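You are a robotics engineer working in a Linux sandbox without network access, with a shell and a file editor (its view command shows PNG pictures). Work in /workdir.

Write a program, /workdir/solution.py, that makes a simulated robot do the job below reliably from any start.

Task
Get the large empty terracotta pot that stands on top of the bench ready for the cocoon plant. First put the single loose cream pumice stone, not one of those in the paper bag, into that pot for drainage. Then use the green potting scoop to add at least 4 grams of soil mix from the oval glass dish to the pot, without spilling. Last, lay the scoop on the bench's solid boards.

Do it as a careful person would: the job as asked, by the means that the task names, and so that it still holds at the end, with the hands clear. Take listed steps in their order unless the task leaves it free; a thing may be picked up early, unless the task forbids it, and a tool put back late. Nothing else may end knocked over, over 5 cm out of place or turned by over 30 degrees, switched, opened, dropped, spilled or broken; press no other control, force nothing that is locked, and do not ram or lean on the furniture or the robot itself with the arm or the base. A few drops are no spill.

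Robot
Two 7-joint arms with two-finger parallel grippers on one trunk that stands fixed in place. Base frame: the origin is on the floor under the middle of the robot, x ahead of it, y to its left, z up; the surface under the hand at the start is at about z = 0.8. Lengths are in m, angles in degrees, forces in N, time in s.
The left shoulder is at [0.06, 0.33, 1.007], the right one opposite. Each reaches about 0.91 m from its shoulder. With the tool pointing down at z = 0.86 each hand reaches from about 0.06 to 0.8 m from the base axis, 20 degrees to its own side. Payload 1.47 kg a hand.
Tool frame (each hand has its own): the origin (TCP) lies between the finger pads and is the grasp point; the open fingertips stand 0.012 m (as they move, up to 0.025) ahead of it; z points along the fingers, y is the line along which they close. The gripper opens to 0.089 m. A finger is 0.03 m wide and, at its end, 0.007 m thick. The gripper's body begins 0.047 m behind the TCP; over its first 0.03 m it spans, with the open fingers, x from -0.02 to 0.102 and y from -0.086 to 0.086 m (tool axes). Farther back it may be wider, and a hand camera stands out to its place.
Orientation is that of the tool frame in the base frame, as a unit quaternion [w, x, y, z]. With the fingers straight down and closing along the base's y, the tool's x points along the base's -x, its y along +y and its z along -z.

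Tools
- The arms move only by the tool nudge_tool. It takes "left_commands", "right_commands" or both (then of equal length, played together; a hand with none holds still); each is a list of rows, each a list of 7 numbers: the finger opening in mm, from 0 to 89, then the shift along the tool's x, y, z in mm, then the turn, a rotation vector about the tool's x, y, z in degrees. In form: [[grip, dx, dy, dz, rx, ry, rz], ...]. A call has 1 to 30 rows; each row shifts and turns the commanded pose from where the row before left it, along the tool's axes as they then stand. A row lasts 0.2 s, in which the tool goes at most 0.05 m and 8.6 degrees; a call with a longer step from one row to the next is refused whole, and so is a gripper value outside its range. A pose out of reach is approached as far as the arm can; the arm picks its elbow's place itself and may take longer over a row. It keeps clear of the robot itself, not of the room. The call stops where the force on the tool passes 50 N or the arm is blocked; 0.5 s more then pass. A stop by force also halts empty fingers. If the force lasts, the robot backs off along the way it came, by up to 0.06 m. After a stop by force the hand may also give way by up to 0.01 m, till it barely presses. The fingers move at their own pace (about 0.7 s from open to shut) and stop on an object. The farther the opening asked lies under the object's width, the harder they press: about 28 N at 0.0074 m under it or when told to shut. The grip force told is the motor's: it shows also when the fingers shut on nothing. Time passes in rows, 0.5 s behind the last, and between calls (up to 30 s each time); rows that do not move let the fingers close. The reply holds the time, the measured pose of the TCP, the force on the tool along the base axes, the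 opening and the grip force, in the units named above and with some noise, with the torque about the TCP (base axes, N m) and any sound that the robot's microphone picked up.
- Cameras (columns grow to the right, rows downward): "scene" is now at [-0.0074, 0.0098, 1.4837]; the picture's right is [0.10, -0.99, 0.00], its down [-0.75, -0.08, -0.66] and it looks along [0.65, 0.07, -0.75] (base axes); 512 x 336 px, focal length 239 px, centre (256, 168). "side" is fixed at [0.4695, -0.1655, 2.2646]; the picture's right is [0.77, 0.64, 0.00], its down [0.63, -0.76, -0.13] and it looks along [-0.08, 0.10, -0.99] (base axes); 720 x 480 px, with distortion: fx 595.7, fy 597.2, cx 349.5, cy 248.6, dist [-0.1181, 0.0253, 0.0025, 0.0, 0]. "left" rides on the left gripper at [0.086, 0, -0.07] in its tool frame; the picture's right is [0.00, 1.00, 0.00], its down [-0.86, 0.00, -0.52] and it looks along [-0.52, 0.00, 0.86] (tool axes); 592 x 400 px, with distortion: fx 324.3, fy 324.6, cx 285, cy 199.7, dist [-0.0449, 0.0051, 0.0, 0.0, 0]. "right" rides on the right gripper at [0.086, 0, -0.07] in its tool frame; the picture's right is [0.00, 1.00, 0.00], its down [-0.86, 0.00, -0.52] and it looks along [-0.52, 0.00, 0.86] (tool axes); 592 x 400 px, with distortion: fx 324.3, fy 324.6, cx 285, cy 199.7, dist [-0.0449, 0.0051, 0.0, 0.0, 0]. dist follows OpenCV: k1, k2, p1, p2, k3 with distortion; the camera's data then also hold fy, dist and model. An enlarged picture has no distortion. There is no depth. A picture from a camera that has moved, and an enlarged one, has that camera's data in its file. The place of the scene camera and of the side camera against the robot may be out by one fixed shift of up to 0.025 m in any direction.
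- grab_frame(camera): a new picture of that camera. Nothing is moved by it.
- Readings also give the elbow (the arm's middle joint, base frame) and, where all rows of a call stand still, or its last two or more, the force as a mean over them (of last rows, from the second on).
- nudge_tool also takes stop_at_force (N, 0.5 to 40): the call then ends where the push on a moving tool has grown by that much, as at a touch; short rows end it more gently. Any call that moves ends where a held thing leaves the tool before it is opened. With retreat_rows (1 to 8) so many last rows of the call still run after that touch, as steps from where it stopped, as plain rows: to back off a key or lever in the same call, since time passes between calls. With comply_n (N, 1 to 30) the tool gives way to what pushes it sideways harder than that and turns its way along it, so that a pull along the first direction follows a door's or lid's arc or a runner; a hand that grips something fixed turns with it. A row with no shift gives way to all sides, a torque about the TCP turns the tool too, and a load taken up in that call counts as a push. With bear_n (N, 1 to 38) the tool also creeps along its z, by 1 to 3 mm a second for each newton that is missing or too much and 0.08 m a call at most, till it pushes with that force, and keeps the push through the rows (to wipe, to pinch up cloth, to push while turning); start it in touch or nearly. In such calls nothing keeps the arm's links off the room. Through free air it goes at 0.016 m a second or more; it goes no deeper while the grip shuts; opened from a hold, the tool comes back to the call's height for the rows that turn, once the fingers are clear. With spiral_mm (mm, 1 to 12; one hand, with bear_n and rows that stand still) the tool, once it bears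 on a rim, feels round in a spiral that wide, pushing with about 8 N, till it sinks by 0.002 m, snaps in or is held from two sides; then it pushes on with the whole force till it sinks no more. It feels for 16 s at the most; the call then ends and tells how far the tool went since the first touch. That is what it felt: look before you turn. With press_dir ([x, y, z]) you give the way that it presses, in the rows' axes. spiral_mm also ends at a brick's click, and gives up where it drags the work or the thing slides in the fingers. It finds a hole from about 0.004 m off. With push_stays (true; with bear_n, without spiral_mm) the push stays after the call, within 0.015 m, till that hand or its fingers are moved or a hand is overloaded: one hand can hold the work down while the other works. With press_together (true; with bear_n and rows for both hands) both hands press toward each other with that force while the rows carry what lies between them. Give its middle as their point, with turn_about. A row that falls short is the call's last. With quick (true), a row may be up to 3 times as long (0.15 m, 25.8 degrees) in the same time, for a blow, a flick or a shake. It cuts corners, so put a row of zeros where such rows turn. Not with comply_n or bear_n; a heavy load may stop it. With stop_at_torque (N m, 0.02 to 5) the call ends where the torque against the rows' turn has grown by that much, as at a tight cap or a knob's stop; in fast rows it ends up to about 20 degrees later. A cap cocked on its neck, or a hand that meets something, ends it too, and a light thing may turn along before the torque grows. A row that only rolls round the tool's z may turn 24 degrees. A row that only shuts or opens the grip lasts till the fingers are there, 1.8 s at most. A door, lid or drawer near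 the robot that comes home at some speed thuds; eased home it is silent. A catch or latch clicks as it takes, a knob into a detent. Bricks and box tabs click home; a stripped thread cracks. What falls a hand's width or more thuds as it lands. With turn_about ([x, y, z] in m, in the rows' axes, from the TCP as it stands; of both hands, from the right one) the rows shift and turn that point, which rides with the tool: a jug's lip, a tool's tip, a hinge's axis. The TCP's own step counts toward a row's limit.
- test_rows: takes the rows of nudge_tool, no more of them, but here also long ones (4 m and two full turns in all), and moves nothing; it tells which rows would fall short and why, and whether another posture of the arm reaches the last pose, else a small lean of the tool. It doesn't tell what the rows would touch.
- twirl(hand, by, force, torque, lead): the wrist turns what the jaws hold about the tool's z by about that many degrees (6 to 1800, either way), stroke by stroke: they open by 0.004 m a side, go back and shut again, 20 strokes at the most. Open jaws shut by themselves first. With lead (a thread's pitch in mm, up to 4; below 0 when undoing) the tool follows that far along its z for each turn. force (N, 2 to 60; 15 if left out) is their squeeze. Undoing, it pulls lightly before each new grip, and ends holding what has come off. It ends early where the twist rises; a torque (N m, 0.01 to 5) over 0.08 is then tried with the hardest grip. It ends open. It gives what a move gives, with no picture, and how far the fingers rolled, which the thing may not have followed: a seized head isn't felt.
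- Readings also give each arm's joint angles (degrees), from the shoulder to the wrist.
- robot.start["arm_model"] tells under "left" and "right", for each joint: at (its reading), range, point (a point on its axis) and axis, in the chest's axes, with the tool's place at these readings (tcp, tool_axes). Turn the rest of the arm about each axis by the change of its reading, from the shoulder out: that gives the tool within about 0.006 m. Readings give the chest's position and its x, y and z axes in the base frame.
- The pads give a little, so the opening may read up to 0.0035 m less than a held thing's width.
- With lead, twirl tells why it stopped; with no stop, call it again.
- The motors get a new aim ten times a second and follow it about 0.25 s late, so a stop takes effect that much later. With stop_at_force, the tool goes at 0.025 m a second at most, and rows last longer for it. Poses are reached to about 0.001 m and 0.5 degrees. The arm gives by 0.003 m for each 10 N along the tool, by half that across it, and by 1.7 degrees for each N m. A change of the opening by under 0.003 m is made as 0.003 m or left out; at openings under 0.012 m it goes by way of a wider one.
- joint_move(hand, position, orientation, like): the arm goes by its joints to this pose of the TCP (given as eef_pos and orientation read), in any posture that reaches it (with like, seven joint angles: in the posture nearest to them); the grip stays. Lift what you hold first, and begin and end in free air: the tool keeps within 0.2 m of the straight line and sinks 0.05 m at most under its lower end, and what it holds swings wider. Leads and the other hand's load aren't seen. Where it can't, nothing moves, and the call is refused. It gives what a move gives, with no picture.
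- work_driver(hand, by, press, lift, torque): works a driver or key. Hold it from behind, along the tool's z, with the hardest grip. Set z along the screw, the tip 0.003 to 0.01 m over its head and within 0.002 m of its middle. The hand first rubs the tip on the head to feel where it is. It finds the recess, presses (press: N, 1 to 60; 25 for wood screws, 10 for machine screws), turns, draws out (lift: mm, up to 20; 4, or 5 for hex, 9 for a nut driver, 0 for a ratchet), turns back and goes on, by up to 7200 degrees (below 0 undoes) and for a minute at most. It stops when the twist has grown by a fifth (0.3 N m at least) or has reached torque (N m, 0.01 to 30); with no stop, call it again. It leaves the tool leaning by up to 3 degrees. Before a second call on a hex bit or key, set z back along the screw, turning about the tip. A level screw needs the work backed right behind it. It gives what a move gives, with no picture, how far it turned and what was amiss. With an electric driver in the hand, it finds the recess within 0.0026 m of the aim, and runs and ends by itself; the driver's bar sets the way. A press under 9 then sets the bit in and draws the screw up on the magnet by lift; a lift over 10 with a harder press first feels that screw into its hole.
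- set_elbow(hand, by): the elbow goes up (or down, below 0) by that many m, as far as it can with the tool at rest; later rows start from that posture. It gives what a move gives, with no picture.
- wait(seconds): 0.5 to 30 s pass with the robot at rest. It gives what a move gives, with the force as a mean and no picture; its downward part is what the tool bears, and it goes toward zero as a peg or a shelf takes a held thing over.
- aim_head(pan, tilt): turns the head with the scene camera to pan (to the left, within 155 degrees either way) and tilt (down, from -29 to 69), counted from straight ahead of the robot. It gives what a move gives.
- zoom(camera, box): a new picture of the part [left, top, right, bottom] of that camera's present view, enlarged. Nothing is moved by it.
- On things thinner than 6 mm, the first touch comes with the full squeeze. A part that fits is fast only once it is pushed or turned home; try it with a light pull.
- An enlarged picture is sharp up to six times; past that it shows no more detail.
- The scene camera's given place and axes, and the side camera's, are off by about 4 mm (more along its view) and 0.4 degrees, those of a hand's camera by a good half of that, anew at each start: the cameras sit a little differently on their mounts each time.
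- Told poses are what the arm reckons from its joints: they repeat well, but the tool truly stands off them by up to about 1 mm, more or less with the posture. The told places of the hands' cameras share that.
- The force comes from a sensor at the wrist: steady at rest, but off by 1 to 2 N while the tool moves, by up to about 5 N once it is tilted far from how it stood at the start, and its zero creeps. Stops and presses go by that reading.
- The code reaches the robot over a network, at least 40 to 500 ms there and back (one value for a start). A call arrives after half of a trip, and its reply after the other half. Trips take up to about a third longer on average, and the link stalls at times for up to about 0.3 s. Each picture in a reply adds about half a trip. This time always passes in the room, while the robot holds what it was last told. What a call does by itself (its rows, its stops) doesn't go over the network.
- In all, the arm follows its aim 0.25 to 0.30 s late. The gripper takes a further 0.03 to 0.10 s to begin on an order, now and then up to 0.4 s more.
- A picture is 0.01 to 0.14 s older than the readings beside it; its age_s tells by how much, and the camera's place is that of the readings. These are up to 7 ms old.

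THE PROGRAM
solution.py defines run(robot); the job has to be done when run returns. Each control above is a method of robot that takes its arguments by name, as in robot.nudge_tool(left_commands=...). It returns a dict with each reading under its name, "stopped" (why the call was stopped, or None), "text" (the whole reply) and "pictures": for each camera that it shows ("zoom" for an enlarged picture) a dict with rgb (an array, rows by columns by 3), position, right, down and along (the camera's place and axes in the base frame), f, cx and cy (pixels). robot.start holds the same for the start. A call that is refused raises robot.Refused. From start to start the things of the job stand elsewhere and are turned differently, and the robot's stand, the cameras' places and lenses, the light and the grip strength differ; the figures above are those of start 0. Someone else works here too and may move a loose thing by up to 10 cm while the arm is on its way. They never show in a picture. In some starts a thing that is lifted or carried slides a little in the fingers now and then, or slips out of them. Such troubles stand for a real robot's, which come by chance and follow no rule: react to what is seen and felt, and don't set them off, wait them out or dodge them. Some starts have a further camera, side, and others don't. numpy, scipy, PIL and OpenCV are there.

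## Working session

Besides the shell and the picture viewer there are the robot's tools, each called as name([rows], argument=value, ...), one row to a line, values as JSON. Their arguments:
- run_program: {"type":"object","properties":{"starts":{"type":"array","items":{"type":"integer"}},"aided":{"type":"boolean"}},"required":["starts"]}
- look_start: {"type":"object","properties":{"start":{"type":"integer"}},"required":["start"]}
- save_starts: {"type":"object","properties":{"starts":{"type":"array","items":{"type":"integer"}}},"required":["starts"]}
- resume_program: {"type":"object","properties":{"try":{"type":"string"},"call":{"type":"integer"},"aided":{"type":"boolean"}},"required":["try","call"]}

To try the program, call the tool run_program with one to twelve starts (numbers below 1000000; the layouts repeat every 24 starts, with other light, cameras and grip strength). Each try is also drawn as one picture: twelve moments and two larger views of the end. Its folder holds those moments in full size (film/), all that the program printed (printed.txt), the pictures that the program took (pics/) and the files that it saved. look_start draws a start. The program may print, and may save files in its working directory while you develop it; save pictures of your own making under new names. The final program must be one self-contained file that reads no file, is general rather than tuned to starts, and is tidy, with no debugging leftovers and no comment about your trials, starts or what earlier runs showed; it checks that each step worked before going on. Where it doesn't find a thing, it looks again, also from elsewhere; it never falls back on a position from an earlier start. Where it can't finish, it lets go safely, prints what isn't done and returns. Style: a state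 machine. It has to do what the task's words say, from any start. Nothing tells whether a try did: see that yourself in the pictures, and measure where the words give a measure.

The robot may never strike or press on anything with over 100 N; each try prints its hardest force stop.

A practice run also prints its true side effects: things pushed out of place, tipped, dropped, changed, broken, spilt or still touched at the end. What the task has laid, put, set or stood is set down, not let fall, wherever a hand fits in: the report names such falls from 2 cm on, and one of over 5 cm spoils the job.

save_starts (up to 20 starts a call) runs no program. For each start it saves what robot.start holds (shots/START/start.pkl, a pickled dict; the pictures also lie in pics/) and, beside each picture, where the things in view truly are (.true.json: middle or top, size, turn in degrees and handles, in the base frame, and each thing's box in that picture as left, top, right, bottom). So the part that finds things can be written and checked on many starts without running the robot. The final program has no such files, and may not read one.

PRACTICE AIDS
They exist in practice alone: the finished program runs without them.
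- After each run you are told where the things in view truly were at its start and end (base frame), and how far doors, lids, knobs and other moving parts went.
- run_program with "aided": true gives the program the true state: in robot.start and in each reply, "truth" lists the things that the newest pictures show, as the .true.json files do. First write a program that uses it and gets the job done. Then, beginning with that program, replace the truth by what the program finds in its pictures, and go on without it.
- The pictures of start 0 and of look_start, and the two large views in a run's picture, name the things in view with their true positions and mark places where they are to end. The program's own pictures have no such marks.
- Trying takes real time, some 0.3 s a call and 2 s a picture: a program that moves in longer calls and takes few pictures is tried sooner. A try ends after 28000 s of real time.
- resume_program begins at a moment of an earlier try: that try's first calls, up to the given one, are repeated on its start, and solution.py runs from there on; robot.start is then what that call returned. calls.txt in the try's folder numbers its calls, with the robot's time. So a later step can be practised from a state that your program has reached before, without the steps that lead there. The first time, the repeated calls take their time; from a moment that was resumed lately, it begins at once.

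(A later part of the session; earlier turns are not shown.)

run_program(starts=[552,553,554,555,556,557,558,559,560,561,562,563])

```text
start 552: the program ran to its end; ended at 160 s after 90 calls; force stops 0; side effects: none; picture: runs/056_start552/film.png
truly, at the start (base frame, m): pumice stone middle [0.36, 0.382, 0.811], turned -6.0 degrees; large terracotta pot middle [0.388, -0.229, 0.849], turned -116.0 degrees; green potting scoop middle [0.402, -0.37, 0.804], turned 9.0 degrees; oval glass dish middle [0.39, 0.1, 0.826], turned -90.0 degrees; potting bench top [0.46, 0.05, 0.8], turned -90.0 degrees; cocoon plant leaf middle [0.528, -0.028, 0.805], turned 40.0 degrees; cocoon plant leaf middle [0.583, 0.041, 0.805], turned -70.0 degrees; cream glazed pot middle [0.575, -0.335, 0.858], turned -90.0 degrees; shrivelled leaf middle [0.543, -0.182, 0.803], turned -55.0 degrees; sprung prong of the tweezer spoon middle [0.565, 0.261, 0.805], turned to -0.0 degrees (shut 0.0, open 15.0); cocoon plant leaf middle [0.572, -0.103, 0.805], turned -140.0 degrees
truly, at the end (base frame, m): pumice stone middle [0.355, -0.236, 0.815], turned -98.0 degrees; large terracotta pot middle [0.388, -0.229, 0.849], turned -116.0 degrees; green potting scoop middle [0.418, -0.414, 0.804], turned 60.0 degrees; oval glass dish middle [0.39, 0.1, 0.826], turned -90.0 degrees; potting bench top [0.46, 0.05, 0.8], turned -90.0 degrees; lid middle [0.6, 0.605, 0.894], turned -90.0 degrees; pebble cup middle [0.575, -0.495, 0.838], turned -90.0 degrees; fertiliser jar middle [0.6, 0.605, 0.849], turned -90.0 degrees; cream glazed pot middle [0.575, -0.335, 0.858], turned -90.0 degrees; fertiliser saucer middle [0.625, 0.44, 0.809], turned -90.0 degrees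; kitchen scale tare button middle [0.509, 0.74, 0.819], slid to -0.0 (shut 0.0, open 0.002); moisture meter middle [0.675, -0.668, 0.813], turned -90.0 degrees; tweezer spoon middle [0.581, 0.285, 0.805], turned 70.0 degrees; pot saucer middle [0.575, -0.71, 0.81], turned -90.0 degrees; sprung prong of the tweezer spoon middle [0.565, 0.261, 0.805], turned to -0.0 degrees (shut 0.0, open 15.0)
truly, parts that move: sprung prong of the tweezer spoon turns from 0 (shut) to 15 (open) degrees: -0 at the start, -0 to -0 on the way, -0 at the end; kitchen scale tare button slides from 0 (shut) to 2 (open) mm: -0 at the start, -0 to -0 on the way, -0 at the end; label drawer slides from 0 (shut) to 320 (open) mm: 0 at the start, 0 to 0 on the way, 0 at the end; tool drawer slides from 0 (shut) to 320 (open) mm: 0 at the start, 0 to 0 on the way, 0 at the end; cloth drawer slides from 0 (shut) to 320 (open) mm: 0 at the start, 0 to 0 on the way, 0 at the end
Done: the stone and the soil mix are in the pot, and the scoop lies on the bench.

start 553: the program ran to its end; ended at 156 s after 91 calls; force stops 0; side effects: none; picture: runs/056_start553/film.png
truly, at the start (base frame, m): pumice stone middle [0.357, 0.313, 0.811], turned -39.0 degrees; large terracotta pot middle [0.408, -0.222, 0.849], turned 143.0 degrees; green potting scoop middle [0.343, -0.392, 0.804], turned -148.0 degrees; oval glass dish middle [0.361, 0.105, 0.826], turned -88.0 degrees; potting bench top [0.46, 0.05, 0.8], turned -90.0 degrees; cream glazed pot middle [0.575, -0.335, 0.858], turned -90.0 degrees; shrivelled leaf middle [0.543, -0.182, 0.803], turned -55.0 degrees; cocoon plant leaf middle [0.528, -0.028, 0.805], turned 40.0 degrees; cocoon plant leaf middle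 [0.572, -0.103, 0.805], turned -140.0 degrees; cocoon plant leaf middle [0.583, 0.041, 0.805], turned -70.0 degrees
truly, at the end (base frame, m): pumice stone middle [0.395, -0.252, 0.819], turned -89.0 degrees; large terracotta pot middle [0.408, -0.222, 0.849], turned 143.0 degrees; green potting scoop middle [0.362, -0.403, 0.804], turned 30.0 degrees; oval glass dish middle [0.361, 0.105, 0.826], turned -88.0 degrees; potting bench top [0.46, 0.05, 0.8], turned -90.0 degrees; lid middle [0.6, 0.605, 0.894], turned -90.0 degrees; pebble cup middle [0.575, -0.495, 0.838], turned -90.0 degrees; fertiliser jar middle [0.6, 0.605, 0.849], turned -90.0 degrees; cream glazed pot middle [0.575, -0.335, 0.858], turned -90.0 degrees; fertiliser saucer middle [0.625, 0.44, 0.809], turned -90.0 degrees; kitchen scale tare button middle [0.509, 0.74, 0.819], slid to -0.0 (shut 0.0, open 0.002); moisture meter middle [0.675, -0.668, 0.813], turned -90.0 degrees; tweezer spoon middle [0.581, 0.285, 0.805], turned 70.0 degrees; pot saucer middle [0.575, -0.71, 0.81], turned -90.0 degrees; sprung prong of the tweezer spoon middle [0.565, 0.261, 0.805], turned to -0.0 degrees (shut 0.0, open 15.0)
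truly, parts that move: kitchen scale tare button slides from 0 (shut) to 2 (open) mm: -0 at the start, -0 to -0 on the way, -0 at the end; sprung prong of the tweezer spoon turns from 0 (shut) to 15 (open) degrees: -0 at the start, -0 to -0 on the way, -0 at the end; tool drawer slides from 0 (shut) to 320 (open) mm: 0 at the start, 0 to 0 on the way, 0 at the end; label drawer slides from 0 (shut) to 320 (open) mm: 0 at the start, 0 to 0 on the way, 0 at the end; cloth drawer slides from 0 (shut) to 320 (open) mm: 0 at the start, 0 to 0 on the way, 0 at the end
Done: the stone and the soil mix are in the pot, and the scoop lies on the bench.

start 554: the program ran to its end; ended at 170 s after 90 calls; force stops 0; side effects: none; picture: runs/056_start554/film.png
truly, at the start (base frame, m): pumice stone middle [0.346, 0.275, 0.811], turned -63.0 degrees; large terracotta pot middle [0.45, -0.2, 0.849], turned -90.0 degrees; green potting scoop middle [0.341, -0.435, 0.804], turned -72.0 degrees; oval glass dish middle [0.44, 0.05, 0.826], turned -90.0 degrees; potting bench top [0.51, 0.0, 0.8], turned -90.0 degrees; cream glazed pot middle [0.625, -0.385, 0.858], turned -90.0 degrees; shrivelled leaf middle [0.593, -0.232, 0.803], turned -55.0 degrees
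truly, at the end (base frame, m): pumice stone middle [0.444, -0.17, 0.816], turned 71.0 degrees; large terracotta pot middle [0.45, -0.2, 0.849], turned -90.0 degrees; green potting scoop middle [0.383, -0.508, 0.804], turned 60.0 degrees; oval glass dish middle [0.44, 0.05, 0.826], turned -90.0 degrees; potting bench top [0.51, 0.0, 0.8], turned -90.0 degrees; lid middle [0.65, 0.555, 0.894], turned -90.0 degrees; pebble cup middle [0.625, -0.545, 0.838], turned -90.0 degrees; cream glazed pot middle [0.625, -0.385, 0.858], turned -90.0 degrees; fertiliser jar middle [0.65, 0.555, 0.849], turned -90.0 degrees; kitchen scale tare button middle [0.559, 0.69, 0.819], slid to -0.0 (shut 0.0, open 0.002); fertiliser saucer middle [0.675, 0.39, 0.809], turned -90.0 degrees
truly, parts that move: tool drawer slides from 0 (shut) to 320 (open) mm: 0 at the start, 0 to 0 on the way, 0 at the end; kitchen scale tare button slides from 0 (shut) to 2 (open) mm: -0 at the start, -0 to -0 on the way, -0 at the end; sprung prong of the tweezer spoon turns from 0 (shut) to 15 (open) degrees: -0 at the start, -0 to -0 on the way, -0 at the end; label drawer slides from 0 (shut) to 320 (open) mm: 0 at the start, 0 to 0 on the way, 0 at the end; cloth drawer slides from 0 (shut) to 320 (open) mm: 0 at the start, 0 to 0 on the way, 0 at the end
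Done: the stone and the soil mix are in the pot, and the scoop lies on the bench.

start 555: the program ran to its end; ended at 171 s after 90 calls; force stops 0; side effects: none; picture: runs/056_start555/film.png
truly, at the start (base frame, m): pumice stone middle [0.517, 0.529, 0.811], turned -99.0 degrees; large terracotta pot middle [0.371, -0.214, 0.849], turned 37.0 degrees; green potting scoop middle [0.425, -0.437, 0.804], turned 32.0 degrees; oval glass dish middle [0.44, 0.1, 0.826], turned -90.0 degrees; potting bench top [0.51, 0.05, 0.8], turned -90.0 degrees; cocoon plant leaf middle [0.578, -0.028, 0.805], turned 40.0 degrees; cocoon plant leaf middle [0.633, 0.041, 0.805], turned -70.0 degrees; tool drawer middle [0.466, 0.05, 0.705], slid to 0.0 (shut 0.0, open 0.32); cocoon plant leaf middle [0.622, -0.103, 0.805], turned -140.0 degrees; shrivelled leaf middle [0.593, -0.182, 0.803], turned -55.0 degrees; cream glazed pot middle [0.625, -0.335, 0.858], turned -90.0 degrees; sprung prong of the tweezer spoon middle [0.615, 0.261, 0.805], turned to -0.0 degrees (shut 0.0, open 15.0)
truly, at the end (base frame, m): pumice stone middle [0.375, -0.214, 0.818], turned -157.0 degrees; large terracotta pot middle [0.371, -0.214, 0.849], turned 37.0 degrees; green potting scoop middle [0.426, -0.437, 0.804], turned 61.0 degrees; oval glass dish middle [0.44, 0.1, 0.826], turned -90.0 degrees; potting bench top [0.51, 0.05, 0.8], turned -90.0 degrees; lid middle [0.65, 0.605, 0.894], turned -90.0 degrees; pebble cup middle [0.625, -0.495, 0.838], turned -90.0 degrees; fertiliser jar middle [0.65, 0.605, 0.849], turned -90.0 degrees; cream glazed pot middle [0.625, -0.335, 0.858], turned -90.0 degrees; fertiliser saucer middle [0.675, 0.44, 0.809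], turned -90.0 degrees; kitchen scale tare button middle [0.559, 0.74, 0.819], slid to -0.0 (shut 0.0, open 0.002)
truly, parts that move: tool drawer slides from 0 (shut) to 320 (open) mm: 0 at the start, 0 to 0 on the way, 0 at the end; sprung prong of the tweezer spoon turns from 0 (shut) to 15 (open) degrees: -0 at the start, -0 to -0 on the way, -0 at the end; kitchen scale tare button slides from 0 (shut) to 2 (open) mm: -0 at the start, -0 to -0 on the way, -0 at the end; label drawer slides from 0 (shut) to 320 (open) mm: 0 at the start, 0 to 0 on the way, 0 at the end; cloth drawer slides from 0 (shut) to 320 (open) mm: 0 at the start, 0 to 0 on the way, 0 at the end
Done: the stone and the soil mix are in the pot, and the scoop lies on the bench.

start 556: the program ran to its end; ended at 176 s after 100 calls; force stops 0; side effects: none; picture: runs/056_start556/film.png
truly, at the start (base frame, m): pumice stone middle [0.514, 0.363, 0.811], turned 177.0 degrees; large terracotta pot middle [0.418, -0.123, 0.849], turned -176.0 degrees; green potting scoop middle [0.348, -0.296, 0.804], turned 154.0 degrees; oval glass dish middle [0.398, 0.137, 0.826], turned -90.0 degrees; potting bench top [0.51, 0.05, 0.8], turned -90.0 degrees; cocoon plant leaf middle [0.578, -0.028, 0.805], turned 40.0 degrees; sprung prong of the tweezer spoon middle [0.615, 0.261, 0.805], turned to -0.0 degrees (shut 0.0, open 15.0); cocoon plant leaf middle [0.633, 0.041, 0.805], turned -70.0 degrees; shrivelled leaf middle [0.593, -0.182, 0.803], turned -55.0 degrees; tool drawer middle [0.466, 0.05, 0.705], slid to 0.0 (shut 0.0, open 0.32); cream glazed pot middle [0.625, -0.335, 0.858], turned -90.0 degrees; tweezer spoon middle [0.631, 0.285, 0.805], turned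 70.0 degrees
truly, at the end (base frame, m): pumice stone middle [0.418, -0.135, 0.818], turned -126.0 degrees; large terracotta pot middle [0.418, -0.123, 0.849], turned -176.0 degrees; green potting scoop middle [0.398, -0.35, 0.804], turned 59.0 degrees; oval glass dish middle [0.398, 0.137, 0.826], turned -90.0 degrees; potting bench top [0.51, 0.05, 0.8], turned -90.0 degrees; lid middle [0.65, 0.605, 0.894], turned -90.0 degrees; pebble cup middle [0.625, -0.495, 0.838], turned -90.0 degrees; fertiliser jar middle [0.65, 0.605, 0.849], turned -90.0 degrees; cream glazed pot middle [0.625, -0.335, 0.858], turned -90.0 degrees; fertiliser saucer middle [0.675, 0.44, 0.809], turned -90.0 degrees; kitchen scale tare button middle [0.559, 0.74, 0.819], slid to -0.0 (shut 0.0, open 0.002)
truly, parts that move: sprung prong of the tweezer spoon turns from 0 (shut) to 15 (open) degrees: -0 at the start, -0 to -0 on the way, -0 at the end; tool drawer slides from 0 (shut) to 320 (open) mm: 0 at the start, 0 to 0 on the way, 0 at the end; kitchen scale tare button slides from 0 (shut) to 2 (open) mm: -0 at the start, -0 to -0 on the way, -0 at the end; label drawer slides from 0 (shut) to 320 (open) mm: 0 at the start, 0 to 0 on the way, 0 at the end; cloth drawer slides from 0 (shut) to 320 (open) mm: 0 at the start, 0 to 0 on the way, 0 at the end
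Done: the stone and the soil mix are in the pot, and the scoop lies on the bench.

start 557: the program ran to its end; ended at 159 s after 100 calls; force stops 0; side effects: none; picture: runs/056_start557/film.png
truly, at the start (base frame, m): pumice stone middle [0.286, 0.346, 0.811], turned 179.0 degrees; large terracotta pot middle [0.359, -0.159, 0.849], turned 82.0 degrees; green potting scoop middle [0.329, -0.382, 0.804], turned 8.0 degrees; oval glass dish middle [0.324, 0.122, 0.826], turned -104.0 degrees; potting bench top [0.46, 0.05, 0.8], turned -90.0 degrees; cocoon plant leaf middle [0.528, -0.028, 0.805], turned 40.0 degrees; shrivelled leaf middle [0.543, -0.182, 0.803], turned -55.0 degrees; cocoon plant leaf middle [0.583, 0.041, 0.805], turned -70.0 degrees; cream glazed pot middle [0.575, -0.335, 0.858], turned -90.0 degrees; cocoon plant leaf middle [0.572, -0.103, 0.805], turned -140.0 degrees; sprung prong of the tweezer spoon middle [0.565, 0.261, 0.805], turned to -0.0 degrees (shut 0.0, open 15.0); tool drawer middle [0.416, 0.05, 0.705], slid to 0.0 (shut 0.0, open 0.32)
truly, at the end (base frame, m): pumice stone middle [0.369, -0.185, 0.816], turned -76.0 degrees; large terracotta pot middle [0.359, -0.159, 0.849], turned 82.0 degrees; green potting scoop middle [0.359, -0.457, 0.804], turned 60.0 degrees; oval glass dish middle [0.324, 0.122, 0.826], turned -104.0 degrees; potting bench top [0.46, 0.05, 0.8], turned -90.0 degrees; lid middle [0.6, 0.605, 0.894], turned -90.0 degrees; pebble cup middle [0.575, -0.495, 0.838], turned -90.0 degrees; fertiliser jar middle [0.6, 0.605, 0.849], turned -90.0 degrees; cream glazed pot middle [0.575, -0.335, 0.858], turned -90.0 degrees; fertiliser saucer middle [0.625, 0.44,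 0.809], turned -90.0 degrees; kitchen scale tare button middle [0.509, 0.74, 0.819], slid to -0.0 (shut 0.0, open 0.002); moisture meter middle [0.675, -0.668, 0.813], turned -90.0 degrees; tweezer spoon middle [0.581, 0.285, 0.805], turned 70.0 degrees; pot saucer middle [0.575, -0.71, 0.81], turned -90.0 degrees; sprung prong of the tweezer spoon middle [0.565, 0.261, 0.805], turned to -0.0 degrees (shut 0.0, open 15.0)
truly, parts that move: sprung prong of the tweezer spoon turns from 0 (shut) to 15 (open) degrees: -0 at the start, -0 to -0 on the way, -0 at the end; tool drawer slides from 0 (shut) to 320 (open) mm: 0 at the start, 0 to 0 on the way, 0 at the end; kitchen scale tare button slides from 0 (shut) to 2 (open) mm: -0 at the start, -0 to -0 on the way, -0 at the end; label drawer slides from 0 (shut) to 320 (open) mm: 0 at the start, 0 to 0 on the way, 0 at the end; cloth drawer slides from 0 (shut) to 320 (open) mm: 0 at the start, 0 to 0 on the way, 0 at the end
Done: the stone and the soil mix are in the pot, and the scoop lies on the bench.

start 558: the program ran to its end; ended at 152 s after 90 calls; force stops 0; side effects: none; picture: runs/056_start558/film.png
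truly, at the start (base frame, m): pumice stone middle [0.468, 0.358, 0.811], turned 89.0 degrees; large terracotta pot middle [0.471, -0.194, 0.849], turned -80.0 degrees; green potting scoop middle [0.395, -0.336, 0.804], turned -19.0 degrees; oval glass dish middle [0.369, 0.105, 0.826], turned -80.0 degrees; potting bench top [0.51, 0.05, 0.8], turned -90.0 degrees; cocoon plant leaf middle [0.578, -0.028, 0.805], turned 40.0 degrees; cocoon plant leaf middle [0.633, 0.041, 0.805], turned -70.0 degrees; shrivelled leaf middle [0.593, -0.182, 0.803], turned -55.0 degrees; cream glazed pot middle [0.625, -0.335, 0.858], turned -90.0 degrees; tool drawer middle [0.466, 0.05, 0.705], slid to 0.0 (shut 0.0, open 0.32); sprung prong of the tweezer spoon middle [0.615, 0.261, 0.805], turned to -0.0 degrees (shut 0.0, open 15.0); cocoon plant leaf middle [0.622, -0.103, 0.805], turned -140.0 degrees
truly, at the end (base frame, m): pumice stone middle [0.5, -0.181, 0.815], turned 136.0 degrees; large terracotta pot middle [0.471, -0.194, 0.849], turned -80.0 degrees; green potting scoop middle [0.381, -0.392, 0.804], turned 90.0 degrees; oval glass dish middle [0.369, 0.105, 0.826], turned -80.0 degrees; potting bench top [0.51, 0.05, 0.8], turned -90.0 degrees; lid middle [0.65, 0.605, 0.894], turned -90.0 degrees; pebble cup middle [0.625, -0.495, 0.838], turned -90.0 degrees; fertiliser jar middle [0.65, 0.605, 0.849], turned -90.0 degrees; cream glazed pot middle [0.625, -0.335, 0.858], turned -90.0 degrees; fertiliser saucer middle [0.675, 0.44, 0.809], turned -90.0 degrees; kitchen scale tare button middle [0.559, 0.74, 0.819], slid to -0.0 (shut 0.0, open 0.002)
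truly, parts that move: tool drawer slides from 0 (shut) to 320 (open) mm: 0 at the start, 0 to 0 on the way, 0 at the end; sprung prong of the tweezer spoon turns from 0 (shut) to 15 (open) degrees: -0 at the start, -0 to -0 on the way, -0 at the end; kitchen scale tare button slides from 0 (shut) to 2 (open) mm: -0 at the start, -0 to -0 on the way, -0 at the end; label drawer slides from 0 (shut) to 320 (open) mm: 0 at the start, 0 to 0 on the way, 0 at the end; cloth drawer slides from 0 (shut) to 320 (open) mm: 0 at the start, 0 to 0 on the way, 0 at the end
Done: the stone and the soil mix are in the pot, and the scoop lies on the bench.

start 559: the program ran to its end; ended at 191 s after 116 calls; force stops 0; side effects: none; picture: runs/056_start559/film.png
truly, at the start (base frame, m): pumice stone middle [0.337, 0.402, 0.811], turned -177.0 degrees; large terracotta pot middle [0.387, -0.175, 0.849], turned 113.0 degrees; green potting scoop middle [0.453, -0.374, 0.804], turned 50.0 degrees; oval glass dish middle [0.44, 0.15, 0.826], turned -90.0 degrees; potting bench top [0.51, 0.1, 0.8], turned -90.0 degrees; cocoon plant leaf middle [0.578, 0.022, 0.805], turned 40.0 degrees; cream glazed pot middle [0.625, -0.285, 0.858], turned -90.0 degrees
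truly, at the end (base frame, m): pumice stone middle [0.416, -0.163, 0.815], turned 162.0 degrees; large terracotta pot middle [0.387, -0.175, 0.849], turned 113.0 degrees; green potting scoop middle [0.393, -0.373, 0.804], turned 60.0 degrees; oval glass dish middle [0.44, 0.15, 0.826], turned -90.0 degrees; potting bench top [0.51, 0.1, 0.8], turned -90.0 degrees; lid middle [0.65, 0.655, 0.894], turned -90.0 degrees; pebble cup middle [0.625, -0.445, 0.838], turned -90.0 degrees; fertiliser jar middle [0.65, 0.655, 0.849], turned -90.0 degrees; cream glazed pot middle [0.625, -0.285, 0.858], turned -90.0 degrees; fertiliser saucer middle [0.675, 0.49, 0.809], turned -90.0 degrees; pot saucer middle [0.625, -0.66, 0.81], turned -90.0 degrees; tweezer spoon middle [0.631, 0.335, 0.805], turned 70.0 degrees; sprung prong of the tweezer spoon middle [0.615, 0.311, 0.805], turned to -0.0 degrees (shut 0.0, open 15.0)
truly, parts that move: sprung prong of the tweezer spoon turns from 0 (shut) to 15 (open) degrees: -0 at the start, -0 to -0 on the way, -0 at the end; label drawer slides from 0 (shut) to 320 (open) mm: 0 at the start, 0 to 0 on the way, 0 at the end; tool drawer slides from 0 (shut) to 320 (open) mm: 0 at the start, 0 to 0 on the way, 0 at the end; kitchen scale tare button slides from 0 (shut) to 2 (open) mm: -0 at the start, -0 to -0 on the way, -0 at the end; cloth drawer slides from 0 (shut) to 320 (open) mm: 0 at the start, 0 to 0 on the way, 0 at the end
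pick_scoop: the right hand lost what it held
Done: the stone and the soil mix are in the pot, and the scoop lies on the bench.

start 560: the program ran to its end; ended at 148 s after 91 calls; force stops 0; side effects: none; picture: runs/056_start560/film.png
truly, at the start (base frame, m): pumice stone middle [0.534, 0.436, 0.811], turned 17.0 degrees; large terracotta pot middle [0.4, -0.15, 0.849], turned -90.0 degrees; green potting scoop middle [0.4, -0.41, 0.804], turned -135.0 degrees; oval glass dish middle [0.368, 0.12, 0.826], turned 86.0 degrees; potting bench top [0.46, 0.05, 0.8], turned -90.0 degrees; cocoon plant leaf middle [0.528, -0.028, 0.805], turned 40.0 degrees; cocoon plant leaf middle [0.583, 0.041, 0.805], turned -70.0 degrees; sprung prong of the tweezer spoon middle [0.565, 0.261, 0.805], turned to -0.0 degrees (shut 0.0, open 15.0); cream glazed pot middle [0.575, -0.335, 0.858], turned -90.0 degrees; shrivelled leaf middle [0.543, -0.182, 0.803], turned -55.0 degrees; tweezer spoon middle [0.581, 0.285, 0.805], turned 70.0 degrees
truly, at the end (base frame, m): pumice stone middle [0.399, -0.157, 0.818], turned -35.0 degrees; large terracotta pot middle [0.4, -0.15, 0.849], turned -90.0 degrees; green potting scoop middle [0.408, -0.477, 0.804], turned 60.0 degrees; oval glass dish middle [0.368, 0.12, 0.826], turned 86.0 degrees; potting bench top [0.46, 0.05, 0.8], turned -90.0 degrees; lid middle [0.6, 0.605, 0.894], turned -90.0 degrees; pebble cup middle [0.575, -0.495, 0.838], turned -90.0 degrees; fertiliser jar middle [0.6, 0.605, 0.849], turned -90.0 degrees; cream glazed pot middle [0.575, -0.335, 0.858], turned -90.0 degrees; fertiliser saucer middle [0.625, 0.44, 0.809], turned -90.0 degrees; kitchen scale tare button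 middle [0.509, 0.74, 0.819], slid to -0.0 (shut 0.0, open 0.002); tweezer spoon middle [0.581, 0.285, 0.805], turned 70.0 degrees; moisture meter middle [0.675, -0.668, 0.813], turned -90.0 degrees; pot saucer middle [0.575, -0.71, 0.81], turned -90.0 degrees; sprung prong of the tweezer spoon middle [0.565, 0.261, 0.805], turned to -0.0 degrees (shut 0.0, open 15.0)
truly, parts that move: sprung prong of the tweezer spoon turns from 0 (shut) to 15 (open) degrees: -0 at the start, -0 to -0 on the way, -0 at the end; kitchen scale tare button slides from 0 (shut) to 2 (open) mm: -0 at the start, -0 to -0 on the way, -0 at the end; tool drawer slides from 0 (shut) to 320 (open) mm: 0 at the start, 0 to 0 on the way, 0 at the end; label drawer slides from 0 (shut) to 320 (open) mm: 0 at the start, 0 to 0 on the way, 0 at the end; cloth drawer slides from 0 (shut) to 320 (open) mm: 0 at the start, 0 to 0 on the way, 0 at the end
Done: the stone and the soil mix are in the pot, and the scoop lies on the bench.

start 561: the program ran to its end; ended at 151 s after 90 calls; force stops 0; side effects: none; picture: runs/056_start561/film.png
truly, at the start (base frame, m): pumice stone middle [0.534, 0.181, 0.811], turned 48.0 degrees; large terracotta pot middle [0.339, -0.145, 0.849], turned 70.0 degrees; green potting scoop middle [0.318, -0.29, 0.804], turned -179.0 degrees; oval glass dish middle [0.319, 0.122, 0.826], turned 97.0 degrees; potting bench top [0.46, 0.05, 0.8], turned -90.0 degrees; cocoon plant leaf middle [0.528, -0.028, 0.805], turned 40.0 degrees; cocoon plant leaf middle [0.583, 0.041, 0.805], turned -70.0 degrees; shrivelled leaf middle [0.543, -0.182, 0.803], turned -55.0 degrees; cream glazed pot middle [0.575, -0.335, 0.858], turned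 -90.0 degrees
truly, at the end (base frame, m): pumice stone middle [0.364, -0.145, 0.815], turned 84.0 degrees; large terracotta pot middle [0.339, -0.145, 0.849], turned 70.0 degrees; green potting scoop middle [0.337, -0.343, 0.804], turned 60.0 degrees; oval glass dish middle [0.319, 0.122, 0.826], turned 97.0 degrees; potting bench top [0.46, 0.05, 0.8], turned -90.0 degrees; lid middle [0.6, 0.605, 0.894], turned -90.0 degrees; pebble cup middle [0.575, -0.495, 0.838], turned -90.0 degrees; fertiliser jar middle [0.6, 0.605, 0.849], turned -90.0 degrees; cream glazed pot middle [0.575, -0.335, 0.858], turned -90.0 degrees; fertiliser saucer middle [0.625, 0.44, 0.809], turned -90.0 degrees; kitchen scale tare button middle [0.509, 0.74, 0.819], slid to -0.0 (shut 0.0, open 0.002); moisture meter middle [0.675, -0.668, 0.813], turned -90.0 degrees; tweezer spoon middle [0.581, 0.285, 0.805], turned 70.0 degrees; pot saucer middle [0.575, -0.71, 0.81], turned -90.0 degrees; sprung prong of the tweezer spoon middle [0.565, 0.261, 0.805], turned to -0.0 degrees (shut 0.0, open 15.0)
truly, parts that move: kitchen scale tare button slides from 0 (shut) to 2 (open) mm: -0 at the start, -0 to -0 on the way, -0 at the end; sprung prong of the tweezer spoon turns from 0 (shut) to 15 (open) degrees: -0 at the start, -0 to -0 on the way, -0 at the end; tool drawer slides from 0 (shut) to 320 (open) mm: 0 at the start, 0 to 0 on the way, 0 at the end; cloth drawer slides from 0 (shut) to 320 (open) mm: 0 at the start, 0 to 0 on the way, 0 at the end
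Done: the stone and the soil mix are in the pot, and the scoop lies on the bench.

start 562: the program ran to its end; ended at 193 s after 101 calls; force stops 0; side effects: none; picture: runs/056_start562/film.png
truly, at the start (base frame, m): pumice stone middle [0.52, 0.449, 0.811], turned -158.0 degrees; large terracotta pot middle [0.423, -0.209, 0.849], turned 23.0 degrees; green potting scoop middle [0.332, -0.459, 0.804], turned -97.0 degrees; oval glass dish middle [0.39, 0.05, 0.826], turned -90.0 degrees; potting bench top [0.46, 0.0, 0.8], turned -90.0 degrees; cream glazed pot middle [0.575, -0.385, 0.858], turned -90.0 degrees; shrivelled leaf middle [0.543, -0.232, 0.803], turned -55.0 degrees; cocoon plant leaf middle [0.572, -0.153, 0.805], turned -140.0 degrees; cocoon plant leaf middle [0.528, -0.078, 0.805], turned 40.0 degrees; pebble cup middle [0.575, -0.545, 0.838], turned -90.0 degrees
truly, at the end (base frame, m): pumice stone middle [0.428, -0.201, 0.818], turned -140.0 degrees; large terracotta pot middle [0.423, -0.209, 0.849], turned 23.0 degrees; green potting scoop middle [0.329, -0.46, 0.804], turned 60.0 degrees; oval glass dish middle [0.39, 0.05, 0.826], turned -90.0 degrees; potting bench top [0.46, 0.0, 0.8], turned -90.0 degrees; lid middle [0.6, 0.555, 0.894], turned -90.0 degrees; pebble cup middle [0.575, -0.545, 0.838], turned -90.0 degrees; cream glazed pot middle [0.575, -0.385, 0.858], turned -90.0 degrees; fertiliser jar middle [0.6, 0.555, 0.849], turned -90.0 degrees; kitchen scale tare button middle [0.509, 0.69, 0.819], slid to -0.0 (shut 0.0, open 0.002); fertiliser saucer middle [0.625, 0.39, 0.809], turned -90.0 degrees; moisture meter middle [0.675, -0.718, 0.813], turned -90.0 degrees
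truly, parts that move: kitchen scale tare button slides from 0 (shut) to 2 (open) mm: -0 at the start, -0 to -0 on the way, -0 at the end; tool drawer slides from 0 (shut) to 320 (open) mm: 0 at the start, 0 to 0 on the way, 0 at the end; sprung prong of the tweezer spoon turns from 0 (shut) to 15 (open) degrees: -0 at the start, -0 to -0 on the way, -0 at the end; label drawer slides from 0 (shut) to 320 (open) mm: 0 at the start, 0 to 0 on the way, 0 at the end; cloth drawer slides from 0 (shut) to 320 (open) mm: 0 at the start, 0 to 0 on the way, 0 at the end
Done: the stone and the soil mix are in the pot, and the scoop lies on the bench.

start 563: the program ran to its end; ended at 168 s after 90 calls; force stops 0; side effects: none; picture: runs/056_start563/film.png
truly, at the start (base frame, m): pumice stone middle [0.512, 0.251, 0.811], turned -129.0 degrees; large terracotta pot middle [0.364, -0.155, 0.849], turned 37.0 degrees; green potting scoop middle [0.297, -0.418, 0.804], turned 106.0 degrees; oval glass dish middle [0.352, 0.081, 0.826], turned -180.0 degrees; potting bench top [0.46, 0.0, 0.8], turned -90.0 degrees; sprung prong of the tweezer spoon middle [0.565, 0.211, 0.805], turned to -0.0 degrees (shut 0.0, open 15.0); cocoon plant leaf middle [0.528, -0.078, 0.805], turned 40.0 degrees; cocoon plant leaf middle [0.583, -0.009, 0.805], turned -70.0 degrees; tweezer spoon middle [0.581, 0.235, 0.805], turned 70.0 degrees
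truly, at the end (base frame, m): pumice stone middle [0.378, -0.133, 0.819], turned 83.0 degrees; large terracotta pot middle [0.364, -0.155, 0.849], turned 37.0 degrees; green potting scoop middle [0.328, -0.42, 0.804], turned 60.0 degrees; oval glass dish middle [0.352, 0.081, 0.826], turned -180.0 degrees; potting bench top [0.46, 0.0, 0.8], turned -90.0 degrees; lid middle [0.6, 0.555, 0.894], turned -90.0 degrees; pebble cup middle [0.575, -0.545, 0.838], turned -90.0 degrees; cream glazed pot middle [0.575, -0.385, 0.858], turned -90.0 degrees; fertiliser jar middle [0.6, 0.555, 0.849], turned -90.0 degrees; kitchen scale tare button middle [0.509, 0.69, 0.819], slid to -0.0 (shut 0.0, open 0.002); fertiliser saucer middle [0.625, 0.39, 0.809], turned -90.0 degrees; moisture meter middle [0.675, -0.718, 0.813], turned -90.0 degrees
truly, parts that move: sprung prong of the tweezer spoon turns from 0 (shut) to 15 (open) degrees: -0 at the start, -0 to -0 on the way, -0 at the end; kitchen scale tare button slides from 0 (shut) to 2 (open) mm: -0 at the start, -0 to -0 on the way, -0 at the end; tool drawer slides from 0 (shut) to 320 (open) mm: 0 at the start, 0 to 0 on the way, 0 at the end; label drawer slides from 0 (shut) to 320 (open) mm: 0 at the start, 0 to 0 on the way, 0 at the end; cloth drawer slides from 0 (shut) to 320 (open) mm: 0 at the start, 0 to 0 on the way, 0 at the end
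Done: the stone and the soil mix are in the pot, and the scoop lies on the bench.
```

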